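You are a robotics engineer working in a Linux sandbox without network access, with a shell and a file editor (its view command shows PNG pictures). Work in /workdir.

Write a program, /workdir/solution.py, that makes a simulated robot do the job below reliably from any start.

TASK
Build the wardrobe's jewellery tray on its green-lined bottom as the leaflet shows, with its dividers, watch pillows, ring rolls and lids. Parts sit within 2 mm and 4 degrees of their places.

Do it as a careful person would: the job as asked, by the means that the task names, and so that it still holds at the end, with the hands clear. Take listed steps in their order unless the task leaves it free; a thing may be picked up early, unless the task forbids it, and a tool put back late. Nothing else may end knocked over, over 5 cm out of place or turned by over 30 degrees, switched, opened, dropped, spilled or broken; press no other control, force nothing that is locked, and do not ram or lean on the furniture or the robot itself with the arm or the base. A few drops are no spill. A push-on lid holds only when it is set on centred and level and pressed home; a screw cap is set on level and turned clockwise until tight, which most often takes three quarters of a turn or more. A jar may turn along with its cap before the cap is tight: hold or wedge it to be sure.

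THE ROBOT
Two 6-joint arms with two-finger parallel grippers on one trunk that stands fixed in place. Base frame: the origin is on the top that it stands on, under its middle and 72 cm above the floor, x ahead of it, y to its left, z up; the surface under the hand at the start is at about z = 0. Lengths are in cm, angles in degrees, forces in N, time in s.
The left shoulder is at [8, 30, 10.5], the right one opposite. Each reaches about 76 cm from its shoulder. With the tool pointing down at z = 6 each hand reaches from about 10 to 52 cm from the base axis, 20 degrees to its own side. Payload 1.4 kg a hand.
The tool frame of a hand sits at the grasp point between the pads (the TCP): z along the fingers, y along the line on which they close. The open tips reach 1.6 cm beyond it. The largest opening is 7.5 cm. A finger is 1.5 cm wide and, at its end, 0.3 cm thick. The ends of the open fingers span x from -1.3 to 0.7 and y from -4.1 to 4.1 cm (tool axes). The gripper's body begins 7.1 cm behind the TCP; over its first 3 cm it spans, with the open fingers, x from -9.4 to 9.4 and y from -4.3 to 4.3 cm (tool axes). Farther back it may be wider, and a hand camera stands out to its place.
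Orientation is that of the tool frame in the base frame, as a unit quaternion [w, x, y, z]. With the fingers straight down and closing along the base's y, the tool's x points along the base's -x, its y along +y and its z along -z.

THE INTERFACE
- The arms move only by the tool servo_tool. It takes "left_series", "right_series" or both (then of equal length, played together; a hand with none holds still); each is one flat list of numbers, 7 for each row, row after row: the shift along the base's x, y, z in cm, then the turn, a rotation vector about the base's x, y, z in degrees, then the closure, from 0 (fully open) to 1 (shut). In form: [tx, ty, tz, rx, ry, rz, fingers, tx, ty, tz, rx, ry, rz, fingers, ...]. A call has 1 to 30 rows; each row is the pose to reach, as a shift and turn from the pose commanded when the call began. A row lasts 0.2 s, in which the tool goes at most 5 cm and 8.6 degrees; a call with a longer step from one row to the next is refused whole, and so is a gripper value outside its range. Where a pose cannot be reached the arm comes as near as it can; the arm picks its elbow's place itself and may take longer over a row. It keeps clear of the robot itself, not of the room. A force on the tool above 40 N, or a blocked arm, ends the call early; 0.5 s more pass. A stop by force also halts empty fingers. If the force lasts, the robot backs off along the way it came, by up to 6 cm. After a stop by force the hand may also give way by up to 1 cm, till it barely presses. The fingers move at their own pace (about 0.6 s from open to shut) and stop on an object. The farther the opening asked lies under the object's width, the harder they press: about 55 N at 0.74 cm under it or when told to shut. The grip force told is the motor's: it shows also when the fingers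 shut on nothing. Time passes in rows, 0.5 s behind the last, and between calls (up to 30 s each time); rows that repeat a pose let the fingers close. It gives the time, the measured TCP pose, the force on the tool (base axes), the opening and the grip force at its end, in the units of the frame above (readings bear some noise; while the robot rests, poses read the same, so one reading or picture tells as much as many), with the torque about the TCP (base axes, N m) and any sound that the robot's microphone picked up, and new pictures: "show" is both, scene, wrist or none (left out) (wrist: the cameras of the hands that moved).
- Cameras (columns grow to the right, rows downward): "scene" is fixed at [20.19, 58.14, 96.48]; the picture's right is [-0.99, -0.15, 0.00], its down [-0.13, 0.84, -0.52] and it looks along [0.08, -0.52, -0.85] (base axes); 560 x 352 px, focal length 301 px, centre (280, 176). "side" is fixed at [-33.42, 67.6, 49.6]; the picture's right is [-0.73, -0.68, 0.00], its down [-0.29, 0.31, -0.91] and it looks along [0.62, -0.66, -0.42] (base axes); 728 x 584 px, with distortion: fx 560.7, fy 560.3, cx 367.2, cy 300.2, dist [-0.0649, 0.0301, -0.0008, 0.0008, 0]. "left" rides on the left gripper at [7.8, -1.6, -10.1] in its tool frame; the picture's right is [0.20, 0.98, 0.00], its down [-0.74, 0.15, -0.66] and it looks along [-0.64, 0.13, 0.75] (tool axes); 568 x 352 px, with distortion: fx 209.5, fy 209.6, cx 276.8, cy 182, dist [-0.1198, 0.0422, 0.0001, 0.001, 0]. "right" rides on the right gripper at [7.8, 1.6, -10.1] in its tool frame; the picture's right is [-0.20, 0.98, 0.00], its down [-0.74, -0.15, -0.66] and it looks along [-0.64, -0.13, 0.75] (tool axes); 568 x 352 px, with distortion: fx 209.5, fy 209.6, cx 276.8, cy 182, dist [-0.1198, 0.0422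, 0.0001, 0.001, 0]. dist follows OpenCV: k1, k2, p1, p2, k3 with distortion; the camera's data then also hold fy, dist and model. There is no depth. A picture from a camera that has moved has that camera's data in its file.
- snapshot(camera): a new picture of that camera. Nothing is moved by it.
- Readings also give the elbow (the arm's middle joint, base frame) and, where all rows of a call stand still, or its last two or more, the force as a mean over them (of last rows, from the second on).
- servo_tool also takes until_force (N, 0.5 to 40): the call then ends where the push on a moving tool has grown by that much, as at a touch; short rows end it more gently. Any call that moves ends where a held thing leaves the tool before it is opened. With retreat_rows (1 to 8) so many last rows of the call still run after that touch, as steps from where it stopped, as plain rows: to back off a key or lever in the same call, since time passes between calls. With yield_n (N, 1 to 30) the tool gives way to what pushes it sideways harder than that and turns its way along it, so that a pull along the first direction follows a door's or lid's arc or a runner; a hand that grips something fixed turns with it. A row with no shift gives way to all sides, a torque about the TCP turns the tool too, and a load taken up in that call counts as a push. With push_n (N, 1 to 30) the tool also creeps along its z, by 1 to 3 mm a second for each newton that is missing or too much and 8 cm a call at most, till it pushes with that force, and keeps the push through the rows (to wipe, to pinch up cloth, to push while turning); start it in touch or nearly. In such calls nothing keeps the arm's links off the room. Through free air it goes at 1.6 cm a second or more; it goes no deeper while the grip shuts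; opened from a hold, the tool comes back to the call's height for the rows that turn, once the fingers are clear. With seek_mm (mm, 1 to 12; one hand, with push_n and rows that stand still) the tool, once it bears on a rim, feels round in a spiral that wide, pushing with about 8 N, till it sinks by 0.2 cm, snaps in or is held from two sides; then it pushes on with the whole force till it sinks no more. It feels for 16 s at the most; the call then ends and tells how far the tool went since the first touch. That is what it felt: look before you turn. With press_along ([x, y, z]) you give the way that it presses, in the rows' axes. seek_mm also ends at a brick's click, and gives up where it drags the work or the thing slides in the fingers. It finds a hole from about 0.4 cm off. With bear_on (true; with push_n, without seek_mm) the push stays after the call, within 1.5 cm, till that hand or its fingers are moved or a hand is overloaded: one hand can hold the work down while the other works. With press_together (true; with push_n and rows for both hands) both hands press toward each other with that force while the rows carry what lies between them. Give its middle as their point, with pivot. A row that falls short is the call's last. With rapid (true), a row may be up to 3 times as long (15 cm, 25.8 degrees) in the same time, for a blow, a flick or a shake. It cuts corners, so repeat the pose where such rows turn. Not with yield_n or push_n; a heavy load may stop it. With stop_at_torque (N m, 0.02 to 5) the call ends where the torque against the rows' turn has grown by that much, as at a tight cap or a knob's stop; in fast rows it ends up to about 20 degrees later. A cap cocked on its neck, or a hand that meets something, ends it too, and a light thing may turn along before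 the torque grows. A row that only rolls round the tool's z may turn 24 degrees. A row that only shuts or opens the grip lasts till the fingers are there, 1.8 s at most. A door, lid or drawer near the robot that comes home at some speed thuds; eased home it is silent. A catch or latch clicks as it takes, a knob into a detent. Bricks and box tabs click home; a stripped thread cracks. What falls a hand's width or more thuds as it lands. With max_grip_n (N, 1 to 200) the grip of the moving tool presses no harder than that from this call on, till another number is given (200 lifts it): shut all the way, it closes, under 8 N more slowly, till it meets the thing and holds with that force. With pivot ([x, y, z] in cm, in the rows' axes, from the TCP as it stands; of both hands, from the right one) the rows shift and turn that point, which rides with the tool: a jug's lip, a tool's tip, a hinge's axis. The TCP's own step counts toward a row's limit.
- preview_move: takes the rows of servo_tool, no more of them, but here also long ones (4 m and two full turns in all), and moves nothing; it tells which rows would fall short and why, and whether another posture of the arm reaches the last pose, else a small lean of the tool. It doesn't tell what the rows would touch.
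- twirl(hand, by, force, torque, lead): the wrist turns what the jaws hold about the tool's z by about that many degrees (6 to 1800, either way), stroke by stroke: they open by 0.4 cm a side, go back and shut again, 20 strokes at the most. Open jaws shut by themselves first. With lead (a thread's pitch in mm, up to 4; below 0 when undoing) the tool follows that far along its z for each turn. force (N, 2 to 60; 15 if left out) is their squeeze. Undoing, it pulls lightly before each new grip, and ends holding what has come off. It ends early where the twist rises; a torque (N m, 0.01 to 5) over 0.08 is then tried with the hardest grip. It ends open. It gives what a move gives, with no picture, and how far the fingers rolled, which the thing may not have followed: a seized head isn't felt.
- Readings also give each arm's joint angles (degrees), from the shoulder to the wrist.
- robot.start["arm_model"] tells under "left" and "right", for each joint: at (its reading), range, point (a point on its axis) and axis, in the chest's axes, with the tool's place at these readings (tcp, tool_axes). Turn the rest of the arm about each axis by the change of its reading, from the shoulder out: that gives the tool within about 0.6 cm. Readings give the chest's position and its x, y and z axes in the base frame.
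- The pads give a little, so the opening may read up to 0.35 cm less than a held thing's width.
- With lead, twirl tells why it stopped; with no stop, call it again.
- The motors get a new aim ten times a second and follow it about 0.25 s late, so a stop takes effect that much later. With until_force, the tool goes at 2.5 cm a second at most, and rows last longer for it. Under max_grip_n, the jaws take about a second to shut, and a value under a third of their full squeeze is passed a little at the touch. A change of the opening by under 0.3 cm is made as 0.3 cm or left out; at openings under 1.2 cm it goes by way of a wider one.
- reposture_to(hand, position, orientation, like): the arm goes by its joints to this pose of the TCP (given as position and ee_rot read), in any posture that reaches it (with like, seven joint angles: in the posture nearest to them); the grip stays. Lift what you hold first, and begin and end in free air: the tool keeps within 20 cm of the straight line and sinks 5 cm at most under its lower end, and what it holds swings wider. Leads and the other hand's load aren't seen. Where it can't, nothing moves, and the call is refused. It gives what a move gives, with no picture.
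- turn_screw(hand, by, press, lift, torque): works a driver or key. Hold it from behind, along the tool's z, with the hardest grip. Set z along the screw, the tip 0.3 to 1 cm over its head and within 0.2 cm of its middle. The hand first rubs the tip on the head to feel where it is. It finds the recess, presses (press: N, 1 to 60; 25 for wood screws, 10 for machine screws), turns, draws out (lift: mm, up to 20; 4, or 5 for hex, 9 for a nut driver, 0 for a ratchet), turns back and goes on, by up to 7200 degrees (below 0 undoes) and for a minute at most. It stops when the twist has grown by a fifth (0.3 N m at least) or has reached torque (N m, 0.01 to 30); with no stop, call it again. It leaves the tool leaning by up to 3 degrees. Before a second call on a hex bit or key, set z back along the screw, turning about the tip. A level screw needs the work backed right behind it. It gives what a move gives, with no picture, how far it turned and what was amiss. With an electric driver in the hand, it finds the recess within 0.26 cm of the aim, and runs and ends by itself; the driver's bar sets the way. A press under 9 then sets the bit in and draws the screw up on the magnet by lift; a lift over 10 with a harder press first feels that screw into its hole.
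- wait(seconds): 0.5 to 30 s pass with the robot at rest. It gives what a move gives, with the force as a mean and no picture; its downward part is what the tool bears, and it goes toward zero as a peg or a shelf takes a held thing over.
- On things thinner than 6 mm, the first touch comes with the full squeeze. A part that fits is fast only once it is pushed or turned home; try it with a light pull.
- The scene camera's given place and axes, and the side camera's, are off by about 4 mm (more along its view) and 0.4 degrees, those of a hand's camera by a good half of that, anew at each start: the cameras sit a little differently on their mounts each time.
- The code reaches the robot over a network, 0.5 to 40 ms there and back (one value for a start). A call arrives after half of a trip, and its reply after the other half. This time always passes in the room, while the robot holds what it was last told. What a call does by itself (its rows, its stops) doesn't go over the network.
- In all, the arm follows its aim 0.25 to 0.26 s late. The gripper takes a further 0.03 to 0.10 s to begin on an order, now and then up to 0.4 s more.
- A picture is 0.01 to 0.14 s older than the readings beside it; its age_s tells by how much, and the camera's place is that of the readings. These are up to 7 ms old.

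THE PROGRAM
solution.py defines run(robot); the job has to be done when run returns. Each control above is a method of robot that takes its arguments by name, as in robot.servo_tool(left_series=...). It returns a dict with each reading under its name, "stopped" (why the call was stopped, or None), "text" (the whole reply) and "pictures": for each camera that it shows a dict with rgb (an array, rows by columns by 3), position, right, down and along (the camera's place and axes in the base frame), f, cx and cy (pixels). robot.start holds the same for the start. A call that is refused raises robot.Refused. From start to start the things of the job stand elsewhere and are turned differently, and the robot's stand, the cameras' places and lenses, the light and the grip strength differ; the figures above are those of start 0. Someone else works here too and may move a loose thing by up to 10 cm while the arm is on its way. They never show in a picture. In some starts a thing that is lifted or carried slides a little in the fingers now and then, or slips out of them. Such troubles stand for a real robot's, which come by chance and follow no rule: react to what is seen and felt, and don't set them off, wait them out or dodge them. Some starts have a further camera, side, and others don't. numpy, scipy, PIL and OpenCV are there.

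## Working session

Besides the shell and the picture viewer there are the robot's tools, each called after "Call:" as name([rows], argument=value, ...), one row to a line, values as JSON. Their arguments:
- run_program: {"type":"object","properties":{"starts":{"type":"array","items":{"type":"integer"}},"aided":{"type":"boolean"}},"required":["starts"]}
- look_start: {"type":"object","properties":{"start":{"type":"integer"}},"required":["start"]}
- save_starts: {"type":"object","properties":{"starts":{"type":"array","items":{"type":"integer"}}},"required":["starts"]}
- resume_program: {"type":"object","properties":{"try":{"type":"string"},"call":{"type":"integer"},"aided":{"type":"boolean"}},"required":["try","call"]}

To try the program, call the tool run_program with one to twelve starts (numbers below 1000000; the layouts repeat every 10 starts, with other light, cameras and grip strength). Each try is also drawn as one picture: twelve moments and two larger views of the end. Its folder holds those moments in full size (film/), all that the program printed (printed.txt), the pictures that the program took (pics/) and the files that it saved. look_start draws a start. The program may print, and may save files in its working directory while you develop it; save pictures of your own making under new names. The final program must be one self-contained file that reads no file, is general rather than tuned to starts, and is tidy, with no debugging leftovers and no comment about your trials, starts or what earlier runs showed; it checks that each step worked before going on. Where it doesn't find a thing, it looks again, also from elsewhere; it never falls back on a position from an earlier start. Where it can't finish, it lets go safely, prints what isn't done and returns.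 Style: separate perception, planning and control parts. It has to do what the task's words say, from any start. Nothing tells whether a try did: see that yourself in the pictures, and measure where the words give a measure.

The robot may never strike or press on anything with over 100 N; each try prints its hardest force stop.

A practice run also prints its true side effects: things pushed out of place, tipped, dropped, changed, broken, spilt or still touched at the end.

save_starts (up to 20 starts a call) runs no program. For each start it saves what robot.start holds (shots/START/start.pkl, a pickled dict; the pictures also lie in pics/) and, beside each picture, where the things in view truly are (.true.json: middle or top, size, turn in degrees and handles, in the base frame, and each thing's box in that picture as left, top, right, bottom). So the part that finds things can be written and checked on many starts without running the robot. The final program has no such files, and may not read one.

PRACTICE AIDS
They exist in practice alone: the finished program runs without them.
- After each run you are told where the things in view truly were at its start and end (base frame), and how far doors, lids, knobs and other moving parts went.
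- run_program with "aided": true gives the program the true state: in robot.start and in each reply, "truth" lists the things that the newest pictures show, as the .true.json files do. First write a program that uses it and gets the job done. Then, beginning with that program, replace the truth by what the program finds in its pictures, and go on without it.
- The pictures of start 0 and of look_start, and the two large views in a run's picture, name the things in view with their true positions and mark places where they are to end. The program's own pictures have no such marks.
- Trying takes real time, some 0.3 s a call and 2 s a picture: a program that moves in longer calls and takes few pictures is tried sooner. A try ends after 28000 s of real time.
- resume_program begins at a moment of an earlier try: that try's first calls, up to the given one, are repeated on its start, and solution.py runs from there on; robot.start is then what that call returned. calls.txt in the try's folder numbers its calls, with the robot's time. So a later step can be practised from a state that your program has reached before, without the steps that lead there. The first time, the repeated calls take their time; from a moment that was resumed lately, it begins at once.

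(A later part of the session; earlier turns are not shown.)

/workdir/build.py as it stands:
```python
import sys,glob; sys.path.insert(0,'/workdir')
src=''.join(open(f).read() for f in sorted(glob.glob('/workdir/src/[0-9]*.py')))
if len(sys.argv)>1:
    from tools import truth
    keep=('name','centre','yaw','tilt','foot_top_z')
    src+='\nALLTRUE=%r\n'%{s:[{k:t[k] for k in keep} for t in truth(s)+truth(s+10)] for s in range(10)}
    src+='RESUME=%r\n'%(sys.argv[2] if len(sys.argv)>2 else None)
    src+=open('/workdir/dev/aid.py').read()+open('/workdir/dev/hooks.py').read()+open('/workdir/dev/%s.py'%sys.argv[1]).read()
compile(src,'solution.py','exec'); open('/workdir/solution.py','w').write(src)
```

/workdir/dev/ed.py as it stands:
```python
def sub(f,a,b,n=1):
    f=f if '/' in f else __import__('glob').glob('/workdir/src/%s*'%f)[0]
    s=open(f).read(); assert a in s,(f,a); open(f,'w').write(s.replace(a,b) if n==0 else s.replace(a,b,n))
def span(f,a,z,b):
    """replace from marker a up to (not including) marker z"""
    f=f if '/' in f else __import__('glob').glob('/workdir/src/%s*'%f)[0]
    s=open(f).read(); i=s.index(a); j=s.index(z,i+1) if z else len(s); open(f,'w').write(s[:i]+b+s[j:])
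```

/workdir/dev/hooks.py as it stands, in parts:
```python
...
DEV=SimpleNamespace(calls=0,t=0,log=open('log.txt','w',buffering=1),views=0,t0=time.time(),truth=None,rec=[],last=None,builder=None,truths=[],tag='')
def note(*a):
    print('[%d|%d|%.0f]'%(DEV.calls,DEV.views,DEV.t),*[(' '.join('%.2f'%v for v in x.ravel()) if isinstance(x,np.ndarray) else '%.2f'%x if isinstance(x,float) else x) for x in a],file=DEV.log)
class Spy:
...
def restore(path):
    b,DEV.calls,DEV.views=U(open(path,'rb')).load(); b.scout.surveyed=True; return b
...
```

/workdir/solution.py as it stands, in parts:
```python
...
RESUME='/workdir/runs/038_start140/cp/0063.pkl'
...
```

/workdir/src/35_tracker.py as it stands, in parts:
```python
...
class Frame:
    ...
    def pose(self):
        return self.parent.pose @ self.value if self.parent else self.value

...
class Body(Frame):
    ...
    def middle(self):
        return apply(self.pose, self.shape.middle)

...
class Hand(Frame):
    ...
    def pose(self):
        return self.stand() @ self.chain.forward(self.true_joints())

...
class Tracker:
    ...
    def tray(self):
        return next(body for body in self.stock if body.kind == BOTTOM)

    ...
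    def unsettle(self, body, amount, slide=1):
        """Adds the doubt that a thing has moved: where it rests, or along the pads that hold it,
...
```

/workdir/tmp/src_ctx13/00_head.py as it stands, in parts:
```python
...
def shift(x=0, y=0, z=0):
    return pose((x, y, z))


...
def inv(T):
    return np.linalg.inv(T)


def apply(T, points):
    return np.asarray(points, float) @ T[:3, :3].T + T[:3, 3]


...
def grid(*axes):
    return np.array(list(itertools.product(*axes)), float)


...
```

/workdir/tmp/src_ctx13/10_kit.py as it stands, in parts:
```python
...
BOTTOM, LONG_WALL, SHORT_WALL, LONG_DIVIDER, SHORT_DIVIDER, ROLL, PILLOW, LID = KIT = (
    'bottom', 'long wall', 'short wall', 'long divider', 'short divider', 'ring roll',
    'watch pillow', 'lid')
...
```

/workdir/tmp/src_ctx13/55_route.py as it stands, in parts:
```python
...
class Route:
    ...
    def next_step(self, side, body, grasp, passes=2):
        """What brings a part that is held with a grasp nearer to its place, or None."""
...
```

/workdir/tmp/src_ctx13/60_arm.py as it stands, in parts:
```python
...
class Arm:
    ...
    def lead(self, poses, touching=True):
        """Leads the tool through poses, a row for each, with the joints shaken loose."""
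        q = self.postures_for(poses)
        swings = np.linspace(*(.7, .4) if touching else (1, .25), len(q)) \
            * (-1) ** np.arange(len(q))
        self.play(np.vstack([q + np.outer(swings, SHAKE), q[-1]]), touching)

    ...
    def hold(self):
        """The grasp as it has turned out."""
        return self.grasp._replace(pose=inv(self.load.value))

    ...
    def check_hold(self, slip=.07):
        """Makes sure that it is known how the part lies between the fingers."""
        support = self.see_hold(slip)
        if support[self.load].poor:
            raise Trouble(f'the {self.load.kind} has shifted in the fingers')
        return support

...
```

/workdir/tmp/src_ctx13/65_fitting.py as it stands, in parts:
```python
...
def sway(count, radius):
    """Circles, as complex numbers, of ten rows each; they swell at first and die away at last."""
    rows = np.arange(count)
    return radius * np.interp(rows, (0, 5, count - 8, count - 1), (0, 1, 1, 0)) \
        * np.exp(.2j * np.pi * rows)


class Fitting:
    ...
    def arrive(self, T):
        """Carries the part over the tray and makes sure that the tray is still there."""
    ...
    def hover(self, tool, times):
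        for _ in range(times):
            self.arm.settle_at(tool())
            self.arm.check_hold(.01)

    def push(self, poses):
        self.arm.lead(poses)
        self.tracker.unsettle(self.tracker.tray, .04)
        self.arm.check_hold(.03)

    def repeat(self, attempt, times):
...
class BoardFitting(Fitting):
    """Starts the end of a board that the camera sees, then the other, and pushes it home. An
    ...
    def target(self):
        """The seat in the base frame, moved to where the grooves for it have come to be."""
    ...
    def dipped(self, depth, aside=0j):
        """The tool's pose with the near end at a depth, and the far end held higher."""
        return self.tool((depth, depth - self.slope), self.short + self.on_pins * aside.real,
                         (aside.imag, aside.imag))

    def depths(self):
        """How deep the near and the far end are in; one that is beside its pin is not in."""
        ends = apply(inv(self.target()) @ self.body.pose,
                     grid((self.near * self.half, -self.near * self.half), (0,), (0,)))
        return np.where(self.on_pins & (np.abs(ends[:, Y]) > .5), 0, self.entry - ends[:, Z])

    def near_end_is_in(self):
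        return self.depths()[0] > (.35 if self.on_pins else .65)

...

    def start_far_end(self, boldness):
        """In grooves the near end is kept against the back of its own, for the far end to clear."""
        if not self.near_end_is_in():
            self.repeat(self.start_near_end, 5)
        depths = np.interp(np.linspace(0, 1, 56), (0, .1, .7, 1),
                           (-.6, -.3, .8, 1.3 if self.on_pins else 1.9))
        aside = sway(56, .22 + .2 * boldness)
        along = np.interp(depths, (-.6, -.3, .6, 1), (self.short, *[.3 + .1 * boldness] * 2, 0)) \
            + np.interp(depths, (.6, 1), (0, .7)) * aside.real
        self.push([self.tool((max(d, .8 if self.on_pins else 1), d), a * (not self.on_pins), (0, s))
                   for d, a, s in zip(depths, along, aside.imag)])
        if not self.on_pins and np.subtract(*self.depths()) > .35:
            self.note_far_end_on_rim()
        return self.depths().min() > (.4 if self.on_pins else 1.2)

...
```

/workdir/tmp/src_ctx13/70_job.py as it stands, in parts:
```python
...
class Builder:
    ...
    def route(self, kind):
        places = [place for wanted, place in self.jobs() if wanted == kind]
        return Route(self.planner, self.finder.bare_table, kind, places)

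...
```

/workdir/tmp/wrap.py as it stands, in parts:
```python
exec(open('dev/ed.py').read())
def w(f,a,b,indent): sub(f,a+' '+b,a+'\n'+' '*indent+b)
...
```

Call:
resume_program(try="038_start140", call=63, aided=true)

```text
start 140: the program ran to its end; ended at 358 s after 146 calls; force stops 0; side effects: jewel wall2 is still touched; picture: runs/039_start140/film.png
truly, at the start (base frame, cm): lined tray bottom middle [24.9, -1.6, 1.2], turned -160.0 degrees; long tray wall middle [22.2, 34.3, 3.2], turned -83.0 degrees; short tray wall middle [27.6, -24.2, 3.2], turned -179.0 degrees; long divider middle [31.1, 35.4, 2.7], turned -83.0 degrees; short divider middle [27.7, -33.2, 2.7], turned 1.0 degrees; watch pillow middle [55.3, 31.2, 1.9], turned -100.0 degrees; ring roll middle [29.1, -53.5, 1.6], turned -97.0 degrees; cell lid middle [42.7, -24.0, 1.3], turned -95.0 degrees; long tray wall middle [26.6, 34.9, 3.2], turned 97.0 degrees; short tray wall middle [27.6, -28.7, 3.2], turned 1.0 degrees; long divider middle [35.6, 36.0, 2.7], turned -83.0 degrees; short divider middle [27.7, -37.7, 2.7], turned 1.0 degrees; watch pillow middle [53.1, 7.4, 1.9], turned 46.0 degrees; ring roll middle [34.7, -51.8, 1.6], turned -85.0 degrees; cell lid middle [41.3, -45.9, 1.3], turned 100.0 degrees; long board holder middle [28.9, 35.1, 1.1], turned -83.0 degrees
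truly, at the end (base frame, cm): lined tray bottom middle [24.8, -1.6, 1.2], turned -160.0 degrees; long tray wall middle [21.7, 6.8, 3.5], turned -160.0 degrees; short tray wall middle [27.6, -24.2, 3.2], turned -179.0 degrees; long divider middle [31.1, 35.4, 2.7], turned -83.0 degrees; short divider middle [27.7, -33.2, 2.7], turned 1.0 degrees; watch pillow middle [55.3, 31.2, 1.9], turned -100.0 degrees; ring roll middle [29.1, -53.5, 1.6], turned -97.0 degrees; cell lid middle [42.7, -24.0, 1.3], turned -95.0 degrees; long tray wall middle [27.8, -10.0, 4.3], turned 20.0 degrees; short tray wall middle [27.6, -28.7, 3.2], turned 1.0 degrees; long divider middle [35.5, 36.0, 2.7], turned -83.0 degrees; short divider middle [27.7, -37.7, 2.7], turned 1.0 degrees; watch pillow middle [53.1, 7.4, 1.9], turned 46.0 degrees; ring roll middle [34.7, -51.8, 1.6], turned -85.0 degrees; cell lid middle [41.3, -45.9, 1.3], turned 100.0 degrees; short board holder middle [27.7, -31.0, 1.1], turned -89.0 degrees
```

```bash
cd /workdir && grep -E "EXP|CRASH" runs/039_start140/log.txt | sed 's/^[^ ]* EXP *//' | python -c "
import sys
blocks=[]
for l in sys.stdin:
    l=l.strip()
    if l.startswith('hover'): blocks.append([])
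    blocks[-1].append(l.replace('cmd ',''))
for k in (0,3):
  for rows in zip(*blocks[k:k+3]): print(' | '.join(r.ljust(38) for r in rows))
  print()
"
```

```text
hover -0.04 0.16 -0.58                 | hover 0.06 -0.01 -0.69                 | hover 0.04 0.04 -0.63                 
0.01 0.04 -0.52 is 0.01 0.04 -0.46     | 0.03 0.10 -0.52 is -0.04 -0.05 -0.58   | 0.05 0.16 -0.52 is 0.06 0.13 -0.24    
-0.10 0.00 -0.25 is -0.04 -0.02 -0.08  | -0.26 0.00 -0.25 is -0.27 0.15 -0.14   | -0.42 0.00 -0.25 is -0.35 0.19 -0.13  
0.03 -0.10 -0.14 is 0.07 -0.09 -0.24   | 0.08 -0.25 -0.14 is 0.07 -0.24 -0.19   | 0.13 -0.40 -0.14 is 0.10 -0.37 -0.16  
0.08 0.06 -0.07 is 0.02 0.00 -0.12     | 0.21 0.15 -0.07 is 0.10 0.03 -0.11     | 0.34 0.25 -0.07 is 0.21 0.09 -0.12    
-0.08 0.06 -0.00 is 0.12 -0.00 -0.01   | -0.21 0.15 -0.00 is 0.00 0.11 -0.03    | -0.34 0.25 -0.00 is -0.08 0.14 -0.08  
-0.03 -0.10 0.07 is -0.02 -0.09 -0.19  | -0.08 -0.25 0.07 is -0.13 -0.10 -0.22  | -0.13 -0.40 0.07 is -0.20 -0.34 -0.31 
0.10 -0.00 0.14 is 0.10 -0.10 -0.00    | 0.26 -0.00 0.14 is 0.10 -0.19 -0.02    | 0.42 -0.00 0.14 is 0.03 -0.43 -0.08   
-0.03 0.10 0.21 is -0.05 -0.08 -0.11   | -0.08 0.25 0.21 is -0.09 -0.18 -0.10   | -0.13 0.40 0.21 is -0.15 -0.08 -0.09  
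-0.08 -0.06 0.28 is 0.11 -0.07 -0.01   | -0.21 -0.15 0.28 is -0.14 -0.05 0.05   | -0.34 -0.25 0.28 is -0.14 -0.23 -0.02 
0.08 -0.06 0.35 is -0.00 -0.13 -0.10   | 0.21 -0.15 0.35 is -0.08 -0.08 -0.02   | 0.34 -0.25 0.35 is 0.03 -0.34 -0.07   
0.03 0.10 0.42 is 0.16 -0.11 0.01      | 0.08 0.25 0.42 is 0.07 -0.07 0.03      | 0.13 0.40 0.42 is 0.03 -0.33 -0.04    
-0.10 0.00 0.49 is -0.06 -0.13 -0.03   | -0.26 0.00 0.49 is -0.22 -0.05 0.01    | -0.42 0.00 0.49 is -0.30 -0.13 -0.03  
0.03 -0.10 0.56 is 0.12 -0.13 0.03     | 0.08 -0.25 0.56 is -0.04 -0.02 0.12    | 0.13 -0.40 0.56 is -0.08 -0.21 -0.01  
0.08 0.06 0.63 is 0.06 -0.15 -0.05     | 0.21 0.15 0.63 is -0.01 -0.02 0.04     | 0.34 0.25 0.63 is 0.01 -0.22 -0.08    
-0.08 0.06 0.70 is 0.14 -0.12 -0.00    | -0.21 0.15 0.70 is -0.08 0.03 0.19     | -0.34 0.25 0.70 is -0.08 -0.21 0.03   
-0.03 -0.10 0.78 is 0.04 -0.15 -0.05   | -0.08 -0.25 0.78 is -0.18 -0.00 0.41   | -0.13 -0.40 0.78 is -0.19 -0.38 -0.07 
0.07 -0.00 0.86 is 0.15 -0.11 0.02     | 0.19 -0.00 0.86 is -0.03 0.04 0.62     | 0.30 -0.00 0.86 is -0.00 -0.35 0.03   
-0.01 0.03 0.95 is 0.00 -0.17 -0.05    | -0.02 0.07 0.95 is -0.23 -0.01 0.74    | -0.04 0.11 0.95 is -0.13 -0.38 -0.06  
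-0.00 0.00 1.00 is 0.09 -0.14 0.01     | -0.00 0.00 1.00 is -0.07 0.05 0.75     | -0.00 0.00 1.00 is -0.05 -0.35 -0.02  
after 0 0.07 -0.10 -0.05               | after 1 -0.17 0.03 0.72                | after 2 -0.15 -0.35 -0.07             

hover 0.07 -0.01 -0.69                 | hover 0.03 -0.02 -0.82                 | hover 0.01 0.11 -0.67                 
0.01 0.04 -0.52 is 0.02 -0.09 -0.58    | 0.03 0.10 -0.52 is 0.10 -0.09 -0.59    | 0.05 0.16 -0.52 is 0.06 -0.02 -0.46   
-0.10 0.00 -0.25 is -0.12 0.02 -0.16   | -0.26 0.00 -0.25 is -0.17 0.27 -0.12   | -0.42 0.00 -0.25 is -0.32 0.29 -0.16  
0.03 -0.10 -0.14 is -0.03 0.02 -0.16   | 0.08 -0.25 -0.14 is 0.05 -0.14 -0.08   | 0.13 -0.40 -0.14 is 0.13 -0.39 -0.17  
0.08 0.06 -0.07 is -0.03 -0.09 -0.12   | 0.21 0.15 -0.07 is 0.17 0.02 -0.10     | 0.34 0.25 -0.07 is 0.17 0.11 -0.13    
-0.08 0.06 -0.00 is 0.06 -0.06 -0.03   | -0.21 0.15 -0.00 is 0.01 0.21 -0.11    | -0.34 0.25 -0.00 is -0.15 0.29 -0.08  
-0.03 -0.10 0.07 is -0.05 -0.02 -0.11  | -0.08 -0.25 0.07 is -0.12 -0.11 -0.37  | -0.13 -0.40 0.07 is -0.17 -0.36 -0.25 
0.10 -0.00 0.14 is 0.05 -0.11 -0.06    | 0.26 -0.00 0.14 is 0.11 -0.31 -0.04    | 0.42 -0.00 0.14 is 0.08 -0.38 -0.05   
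-0.03 0.10 0.21 is -0.13 -0.08 -0.09   | -0.08 0.25 0.21 is -0.11 -0.29 -0.10   | -0.13 0.40 0.21 is -0.05 -0.08 -0.12  
-0.08 -0.06 0.28 is 0.09 -0.07 -0.02   | -0.21 -0.15 0.28 is -0.03 -0.09 0.04   | -0.34 -0.25 0.28 is -0.11 -0.25 -0.01 
0.08 -0.06 0.35 is -0.07 -0.14 -0.12   | 0.21 -0.15 0.35 is 0.03 -0.13 -0.06    | 0.34 -0.25 0.35 is 0.03 -0.46 -0.09   
0.03 0.10 0.42 is 0.06 -0.10 -0.03     | 0.08 0.25 0.42 is 0.08 -0.12 -0.02     | 0.13 0.40 0.42 is 0.03 -0.40 -0.05    
-0.10 0.00 0.49 is -0.14 -0.12 -0.07   | -0.26 0.00 0.49 is -0.17 -0.10 -0.02   | -0.42 0.00 0.49 is -0.27 0.00 -0.07   
0.03 -0.10 0.56 is 0.07 -0.10 0.02     | 0.08 -0.25 0.56 is 0.02 -0.07 0.04     | 0.13 -0.40 0.56 is 0.05 -0.38 0.00    
0.08 0.06 0.63 is 0.05 -0.15 -0.08     | 0.21 0.15 0.63 is -0.00 -0.06 -0.00    | 0.34 0.25 0.63 is -0.05 -0.38 -0.09   
-0.08 0.06 0.70 is 0.03 -0.13 -0.03    | -0.21 0.15 0.70 is -0.13 0.05 0.15     | -0.34 0.25 0.70 is -0.11 -0.29 0.00   
-0.03 -0.10 0.78 is -0.07 -0.13 -0.06  | -0.08 -0.25 0.78 is -0.18 -0.00 0.10   | -0.13 -0.40 0.78 is -0.21 -0.10 -0.00 
0.07 -0.00 0.86 is 0.10 -0.13 -0.00    | 0.19 -0.00 0.86 is 0.01 -0.03 0.10     | 0.30 -0.00 0.86 is 0.01 -0.08 0.08    
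-0.01 0.03 0.95 is -0.03 -0.17 -0.04   | -0.02 0.07 0.95 is -0.15 -0.02 0.08    | -0.04 0.11 0.95 is -0.16 -0.04 0.06   
-0.00 0.00 1.00 is -0.00 -0.15 -0.01   | -0.00 0.00 1.00 is -0.10 0.02 0.37     | -0.00 0.00 1.00 is -0.13 -0.05 0.09   
after 0 0.00 -0.12 -0.06               | after 1 -0.18 0.02 0.30                | after 2 -0.15 -0.01 0.03              
```

```bash
cd /workdir && cat > dev/run_pin.py <<'E'
VERBOSE=False
def near(f):
    p=apply(inv(f.target())@f.body.pose,[(f.near*f.half,0,0)])[0]
    return np.array([f.near*p[0]-f.half,p[1],f.entry-p[2]])
def attempt(f,variant,bold):
    f.hover(lambda:f.dipped(-.7),2 if bold==0 else 1)
    if variant=='D':
        centre=0j
        f.arm.lead([f.dipped(d,s) for d,s in zip(np.linspace(-.7,.3,14),sway(14,.1))])
        goals=[0,0]+[(.12+.03*k+.05*bold)*np.exp(2.4j*k) for k in range(7)]
        for k,goal in enumerate(goals):
            p=near(f); centre+=goal-(p[0]+1j*p[1]); centre*=min(1,.8/abs(centre))
            f.arm.lead([f.dipped(min(.9,.5+.2*k),centre+.15*np.exp(.25j*np.pi*i)*(i<8)) for i in range(9)])
            if f.depths()[0]>.35: break
        f.tracker.unsettle(f.tracker.tray,.04); f.arm.check_hold(.03)
        f.rounds=k
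    else:
        count=29 if bold==0 else 56
        depths=np.interp(np.linspace(0,1,count),(0,.1,.8,1),(-.7,-.2,.7,1))
        radius={'A':.1+.16*(bold%3),'B':.1+.16*(bold%3),'C':.26}[variant]
        aside=sway(count,radius)+f.drift*np.interp(depths,(-.2,.3),(0,1))
        f.push([f.dipped(*r) for r in zip(depths,aside)]); p=near(f); f.rounds=0
        if variant!='A': f.drift-=p[0]+1j*p[1]
    return f.near_end_is_in()
def run(robot):
    DEV.robot=robot=Spy(robot)
    try:
        b=restore(RESUME); arm=next(a for a in b.arms.values() if a.load)
        step=b.route(LONG_WALL).next_step(arm.side,arm.load,arm.hold())
        f=BoardFitting(arm,step.pose); f.arrive(f.dipped(-1.3)); rng=np.random.default_rng(1)
        for rep in range(6):
          bias=rng.normal(size=2)*.08*(rep>0); f.seat=step.pose@shift(*bias)
          for variant in 'ABCD':
            f.drift=0j; t=DEV.t; ends=[]
            for bold in range(4):
                ok=attempt(f,variant,bold); ends+=[near(f),f.rounds,'|']
                if ok: break
            note('EXP',bias,variant,bold+1 if ok else 'FAIL','%.0fs'%(DEV.t-t),*ends)
    except Exception: note('CRASH',traceback.format_exc()[-1200:]); print('CRASH')
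E
python build.py run_pin /workdir/runs/038_start140/cp/0063.pkl
```

```text
(no output)
```

Call:
resume_program(try="038_start140", call=63, aided=false)

```text
start 140: the program ran to its end; ended at 696 s after 213 calls; force stops 0; side effects: jewel wall2 is still touched; picture: runs/040_start140/film.png
truly, at the start (base frame, cm): lined tray bottom middle [24.9, -1.6, 1.2], turned -160.0 degrees; long tray wall middle [22.2, 34.3, 3.2], turned -83.0 degrees; short tray wall middle [27.6, -24.2, 3.2], turned -179.0 degrees; long divider middle [31.1, 35.4, 2.7], turned -83.0 degrees; short divider middle [27.7, -33.2, 2.7], turned 1.0 degrees; watch pillow middle [55.3, 31.2, 1.9], turned -100.0 degrees; ring roll middle [29.1, -53.5, 1.6], turned -97.0 degrees; cell lid middle [42.7, -24.0, 1.3], turned -95.0 degrees; long tray wall middle [26.6, 34.9, 3.2], turned 97.0 degrees; short tray wall middle [27.6, -28.7, 3.2], turned 1.0 degrees; long divider middle [35.6, 36.0, 2.7], turned -83.0 degrees; short divider middle [27.7, -37.7, 2.7], turned 1.0 degrees; watch pillow middle [53.1, 7.4, 1.9], turned 46.0 degrees; ring roll middle [34.7, -51.8, 1.6], turned -85.0 degrees; cell lid middle [41.3, -45.9, 1.3], turned 100.0 degrees; long board holder middle [28.9, 35.1, 1.1], turned -83.0 degrees
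truly, at the end (base frame, cm): lined tray bottom middle [24.8, -1.6, 1.2], turned -160.0 degrees; long tray wall middle [21.7, 6.8, 3.5], turned -160.0 degrees; short tray wall middle [27.6, -24.2, 3.2], turned -179.0 degrees; long divider middle [31.1, 35.4, 2.7], turned -83.0 degrees; short divider middle [27.7, -33.2, 2.7], turned 1.0 degrees; watch pillow middle [55.3, 31.2, 1.9], turned -100.0 degrees; ring roll middle [29.1, -53.5, 1.6], turned -97.0 degrees; cell lid middle [42.7, -24.0, 1.3], turned -95.0 degrees; long tray wall middle [27.9, -9.9, 3.7], turned 20.0 degrees; short tray wall middle [27.6, -28.7, 3.2], turned 1.0 degrees; long divider middle [35.5, 36.0, 2.7], turned -83.0 degrees; short divider middle [27.7, -37.7, 2.7], turned 1.0 degrees; watch pillow middle [53.1, 7.4, 1.9], turned 46.0 degrees; ring roll middle [34.7, -51.8, 1.6], turned -85.0 degrees; cell lid middle [41.3, -45.9, 1.3], turned 100.0 degrees; short board holder middle [27.7, -31.0, 1.1], turned -89.0 degrees
```

```bash
cd /workdir && grep -E -A12 "EXP|CRASH" runs/040_start140/log.txt | grep -vE " view |REPLY" | sed 's/^[^ ]* EXP *//' | cut -c1-150
```

```text
0.00 0.00 A 4 65s 0.03 -0.00 -0.08 0 | 0.05 -0.29 -0.07 0 | -0.12 -0.16 -0.06 0 | -0.06 0.02 0.69 0 |
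0.00 0.00 B 3 47s 0.00 -0.06 0.01 0 | 0.01 -0.06 0.00 0 | -0.05 0.02 0.68 0 |
0.00 0.00 C 2 30s 0.16 -0.09 -0.07 0 | -0.04 0.02 0.67 0 |
0.00 0.00 D 1 16s -0.05 0.01 0.48 1 |
0.03 -0.10 A 1 13s -0.03 0.08 0.61 0 |
0.03 -0.10 B 4 63s 0.03 0.07 0.01 0 | 0.03 -0.27 -0.14 0 | -0.13 -0.13 -0.14 0 | 0.00 0.10 0.57 0 |
0.03 -0.10 C 2 30s 0.07 -0.13 -0.15 0 | 0.01 0.07 0.59 0 |
0.03 -0.10 D 1 23s 0.01 0.10 0.56 4 |
0.07 0.04 A 1 14s 0.10 -0.01 0.57 0 |
0.07 0.04 B 1 14s 0.08 -0.05 0.53 0 |
0.07 0.04 C 1 14s 0.07 -0.05 0.53 0 |
0.07 0.04 D 1 13s 0.08 -0.04 0.47 0 |
-0.04 0.05 A 1 14s -0.02 -0.09 0.47 0 |
-0.04 0.05 B 1 14s 0.00 -0.07 0.49 0 |
-0.04 0.05 C 1 14s -0.02 -0.05 0.46 0 |
-0.04 0.05 D 1 13s -0.00 -0.08 0.46 0 |
0.03 0.02 A 1 14s 0.08 -0.04 0.47 0 |
0.03 0.02 B 1 14s 0.07 -0.05 0.45 0 |
0.03 0.02 C 2 30s 0.04 -0.28 -0.29 0 | -0.05 -0.04 0.44 0 |
0.03 0.02 D 1 13s -0.04 -0.06 0.45 0 |
0.00 0.04 A 1 14s -0.06 -0.05 0.45 0 |
0.00 0.04 B 1 14s -0.03 -0.03 0.42 0 |
0.00 0.04 C 1 14s -0.03 -0.06 0.39 0 |
0.00 0.04 D 1 16s -0.02 -0.07 0.39 1 |
```

```bash
cd /workdir && grep -c "twist" src/35_tracker.py && python - <<'E'
exec(open('dev/ed.py').read())
sub('65','''    def push(self, poses):
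        self.arm.lead(poses)
        self.tracker.unsettle(self.tracker.tray, .04)
        self.arm.check_hold(.03)
''','''    def see_outcome(self):
        """Looks how a push has left the part and the tray."""
        self.tracker.unsettle(self.tracker.tray, .04)
        self.arm.check_hold(.03)

    def push(self, poses):
        self.arm.lead(poses)
        self.see_outcome()
''')
span('65','    def depths(self):','    def start_far_end(self, boldness):','''    def ends(self):
        """Where the near and the far end are, in the seat's frame."""
        return apply(inv(self.target()) @ self.body.pose,
                     grid((self.near * self.half, -self.near * self.half), (0,), (0,)))

    def depths(self):
        """How deep the near and the far end are in; one that is beside its pin is not in."""
        ends = self.ends()
        return np.where(self.on_pins & (np.abs(ends[:, Y]) > .5), 0, self.entry - ends[:, Z])

    def near_end_is_in(self):
        return self.depths()[0] > (.35 if self.on_pins else .65)

    def feel_for_pin(self, boldness):
        """Rubs the near end over the top of its pin, ever farther from the middle. Friction holds
        it back, so each round makes up for how far it lagged in the last."""
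        self.arm.lead([self.dipped(*row) for row in zip(np.linspace(-.7, .3, 14), sway(14, .1))])
        aim, circle = 0j, np.r_[.15 * np.exp(.25j * np.pi * np.arange(8)), 0]
        for count in range(9):
            x, y, _ = self.ends()[0]
            goal = (count > 1) * (.06 + .03 * count + .05 * boldness) * np.exp(2.4j * count)
            aim += goal - complex(self.near * x - self.half, y)
            aim /= max(1, abs(aim) / .8)
            self.arm.lead([self.dipped(min(.9, .5 + .2 * count), aim + s) for s in circle])
            if self.near_end_is_in():
                break
        self.see_outcome()

    def feel_for_groove(self, boldness):
        count = 29 if boldness == 0 else 56
        depths = np.interp(np.linspace(0, 1, count), (0, .1, .8, 1), (-.7, -.2, .7, 1.4))
        aside = sway(count, .1 + .16 * (boldness % 3))
        self.push([self.dipped(*row) for row in zip(depths, aside)])

    def start_near_end(self, boldness):
        self.hover(lambda: self.dipped(-.7), 2)
        (self.feel_for_pin if self.on_pins else self.feel_for_groove)(boldness)
        return self.near_end_is_in()

''')
E
sed -n '/def ends/,/def note_far/p' src/65_fitting.py | head -70; python build.py run_full
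```

```text
4
    def ends(self):
        """Where the near and the far end are, in the seat's frame."""
        return apply(inv(self.target()) @ self.body.pose,
                     grid((self.near * self.half, -self.near * self.half), (0,), (0,)))

    def depths(self):
        """How deep the near and the far end are in; one that is beside its pin is not in."""
        ends = self.ends()
        return np.where(self.on_pins & (np.abs(ends[:, Y]) > .5), 0, self.entry - ends[:, Z])

    def near_end_is_in(self):
        return self.depths()[0] > (.35 if self.on_pins else .65)

    def feel_for_pin(self, boldness):
        """Rubs the near end over the top of its pin, ever farther from the middle. Friction holds
        it back, so each round makes up for how far it lagged in the last."""
        self.arm.lead([self.dipped(*row) for row in zip(np.linspace(-.7, .3, 14), sway(14, .1))])
        aim, circle = 0j, np.r_[.15 * np.exp(.25j * np.pi * np.arange(8)), 0]
        for count in range(9):
            x, y, _ = self.ends()[0]
            goal = (count > 1) * (.06 + .03 * count + .05 * boldness) * np.exp(2.4j * count)
            aim += goal - complex(self.near * x - self.half, y)
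            aim /= max(1, abs(aim) / .8)
            self.arm.lead([self.dipped(min(.9, .5 + .2 * count), aim + s) for s in circle])
            if self.near_end_is_in():
                break
        self.see_outcome()

    def feel_for_groove(self, boldness):
        count = 29 if boldness == 0 else 56
        depths = np.interp(np.linspace(0, 1, count), (0, .1, .8, 1), (-.7, -.2, .7, 1.4))
        aside = sway(count, .1 + .16 * (boldness % 3))
        self.push([self.dipped(*row) for row in zip(depths, aside)])

    def start_near_end(self, boldness):
        self.hover(lambda: self.dipped(-.7), 2)
        (self.feel_for_pin if self.on_pins else self.feel_for_groove)(boldness)
        return self.near_end_is_in()

    def start_far_end(self, boldness):
        """In grooves the near end is kept against the back of its own, for the far end to clear."""
        if not self.near_end_is_in():
            self.repeat(self.start_near_end, 5)
        depths = np.interp(np.linspace(0, 1, 56), (0, .1, .7, 1),
                           (-.6, -.3, .8, 1.3 if self.on_pins else 1.9))
        aside = sway(56, .22 + .2 * boldness)
        along = np.interp(depths, (-.6, -.3, .6, 1), (self.short, *[.3 + .1 * boldness] * 2, 0)) \
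            + np.interp(depths, (.6, 1), (0, .7)) * aside.real
        self.push([self.tool((max(d, .8 if self.on_pins else 1), d), a * (not self.on_pins), (0, s))
                   for d, a, s in zip(depths, along, aside.imag)])
        if not self.on_pins and np.subtract(*self.depths()) > .35:
            self.note_far_end_on_rim()
        return self.depths().min() > (.4 if self.on_pins else 1.2)

    def note_far_end_on_rim(self):
```

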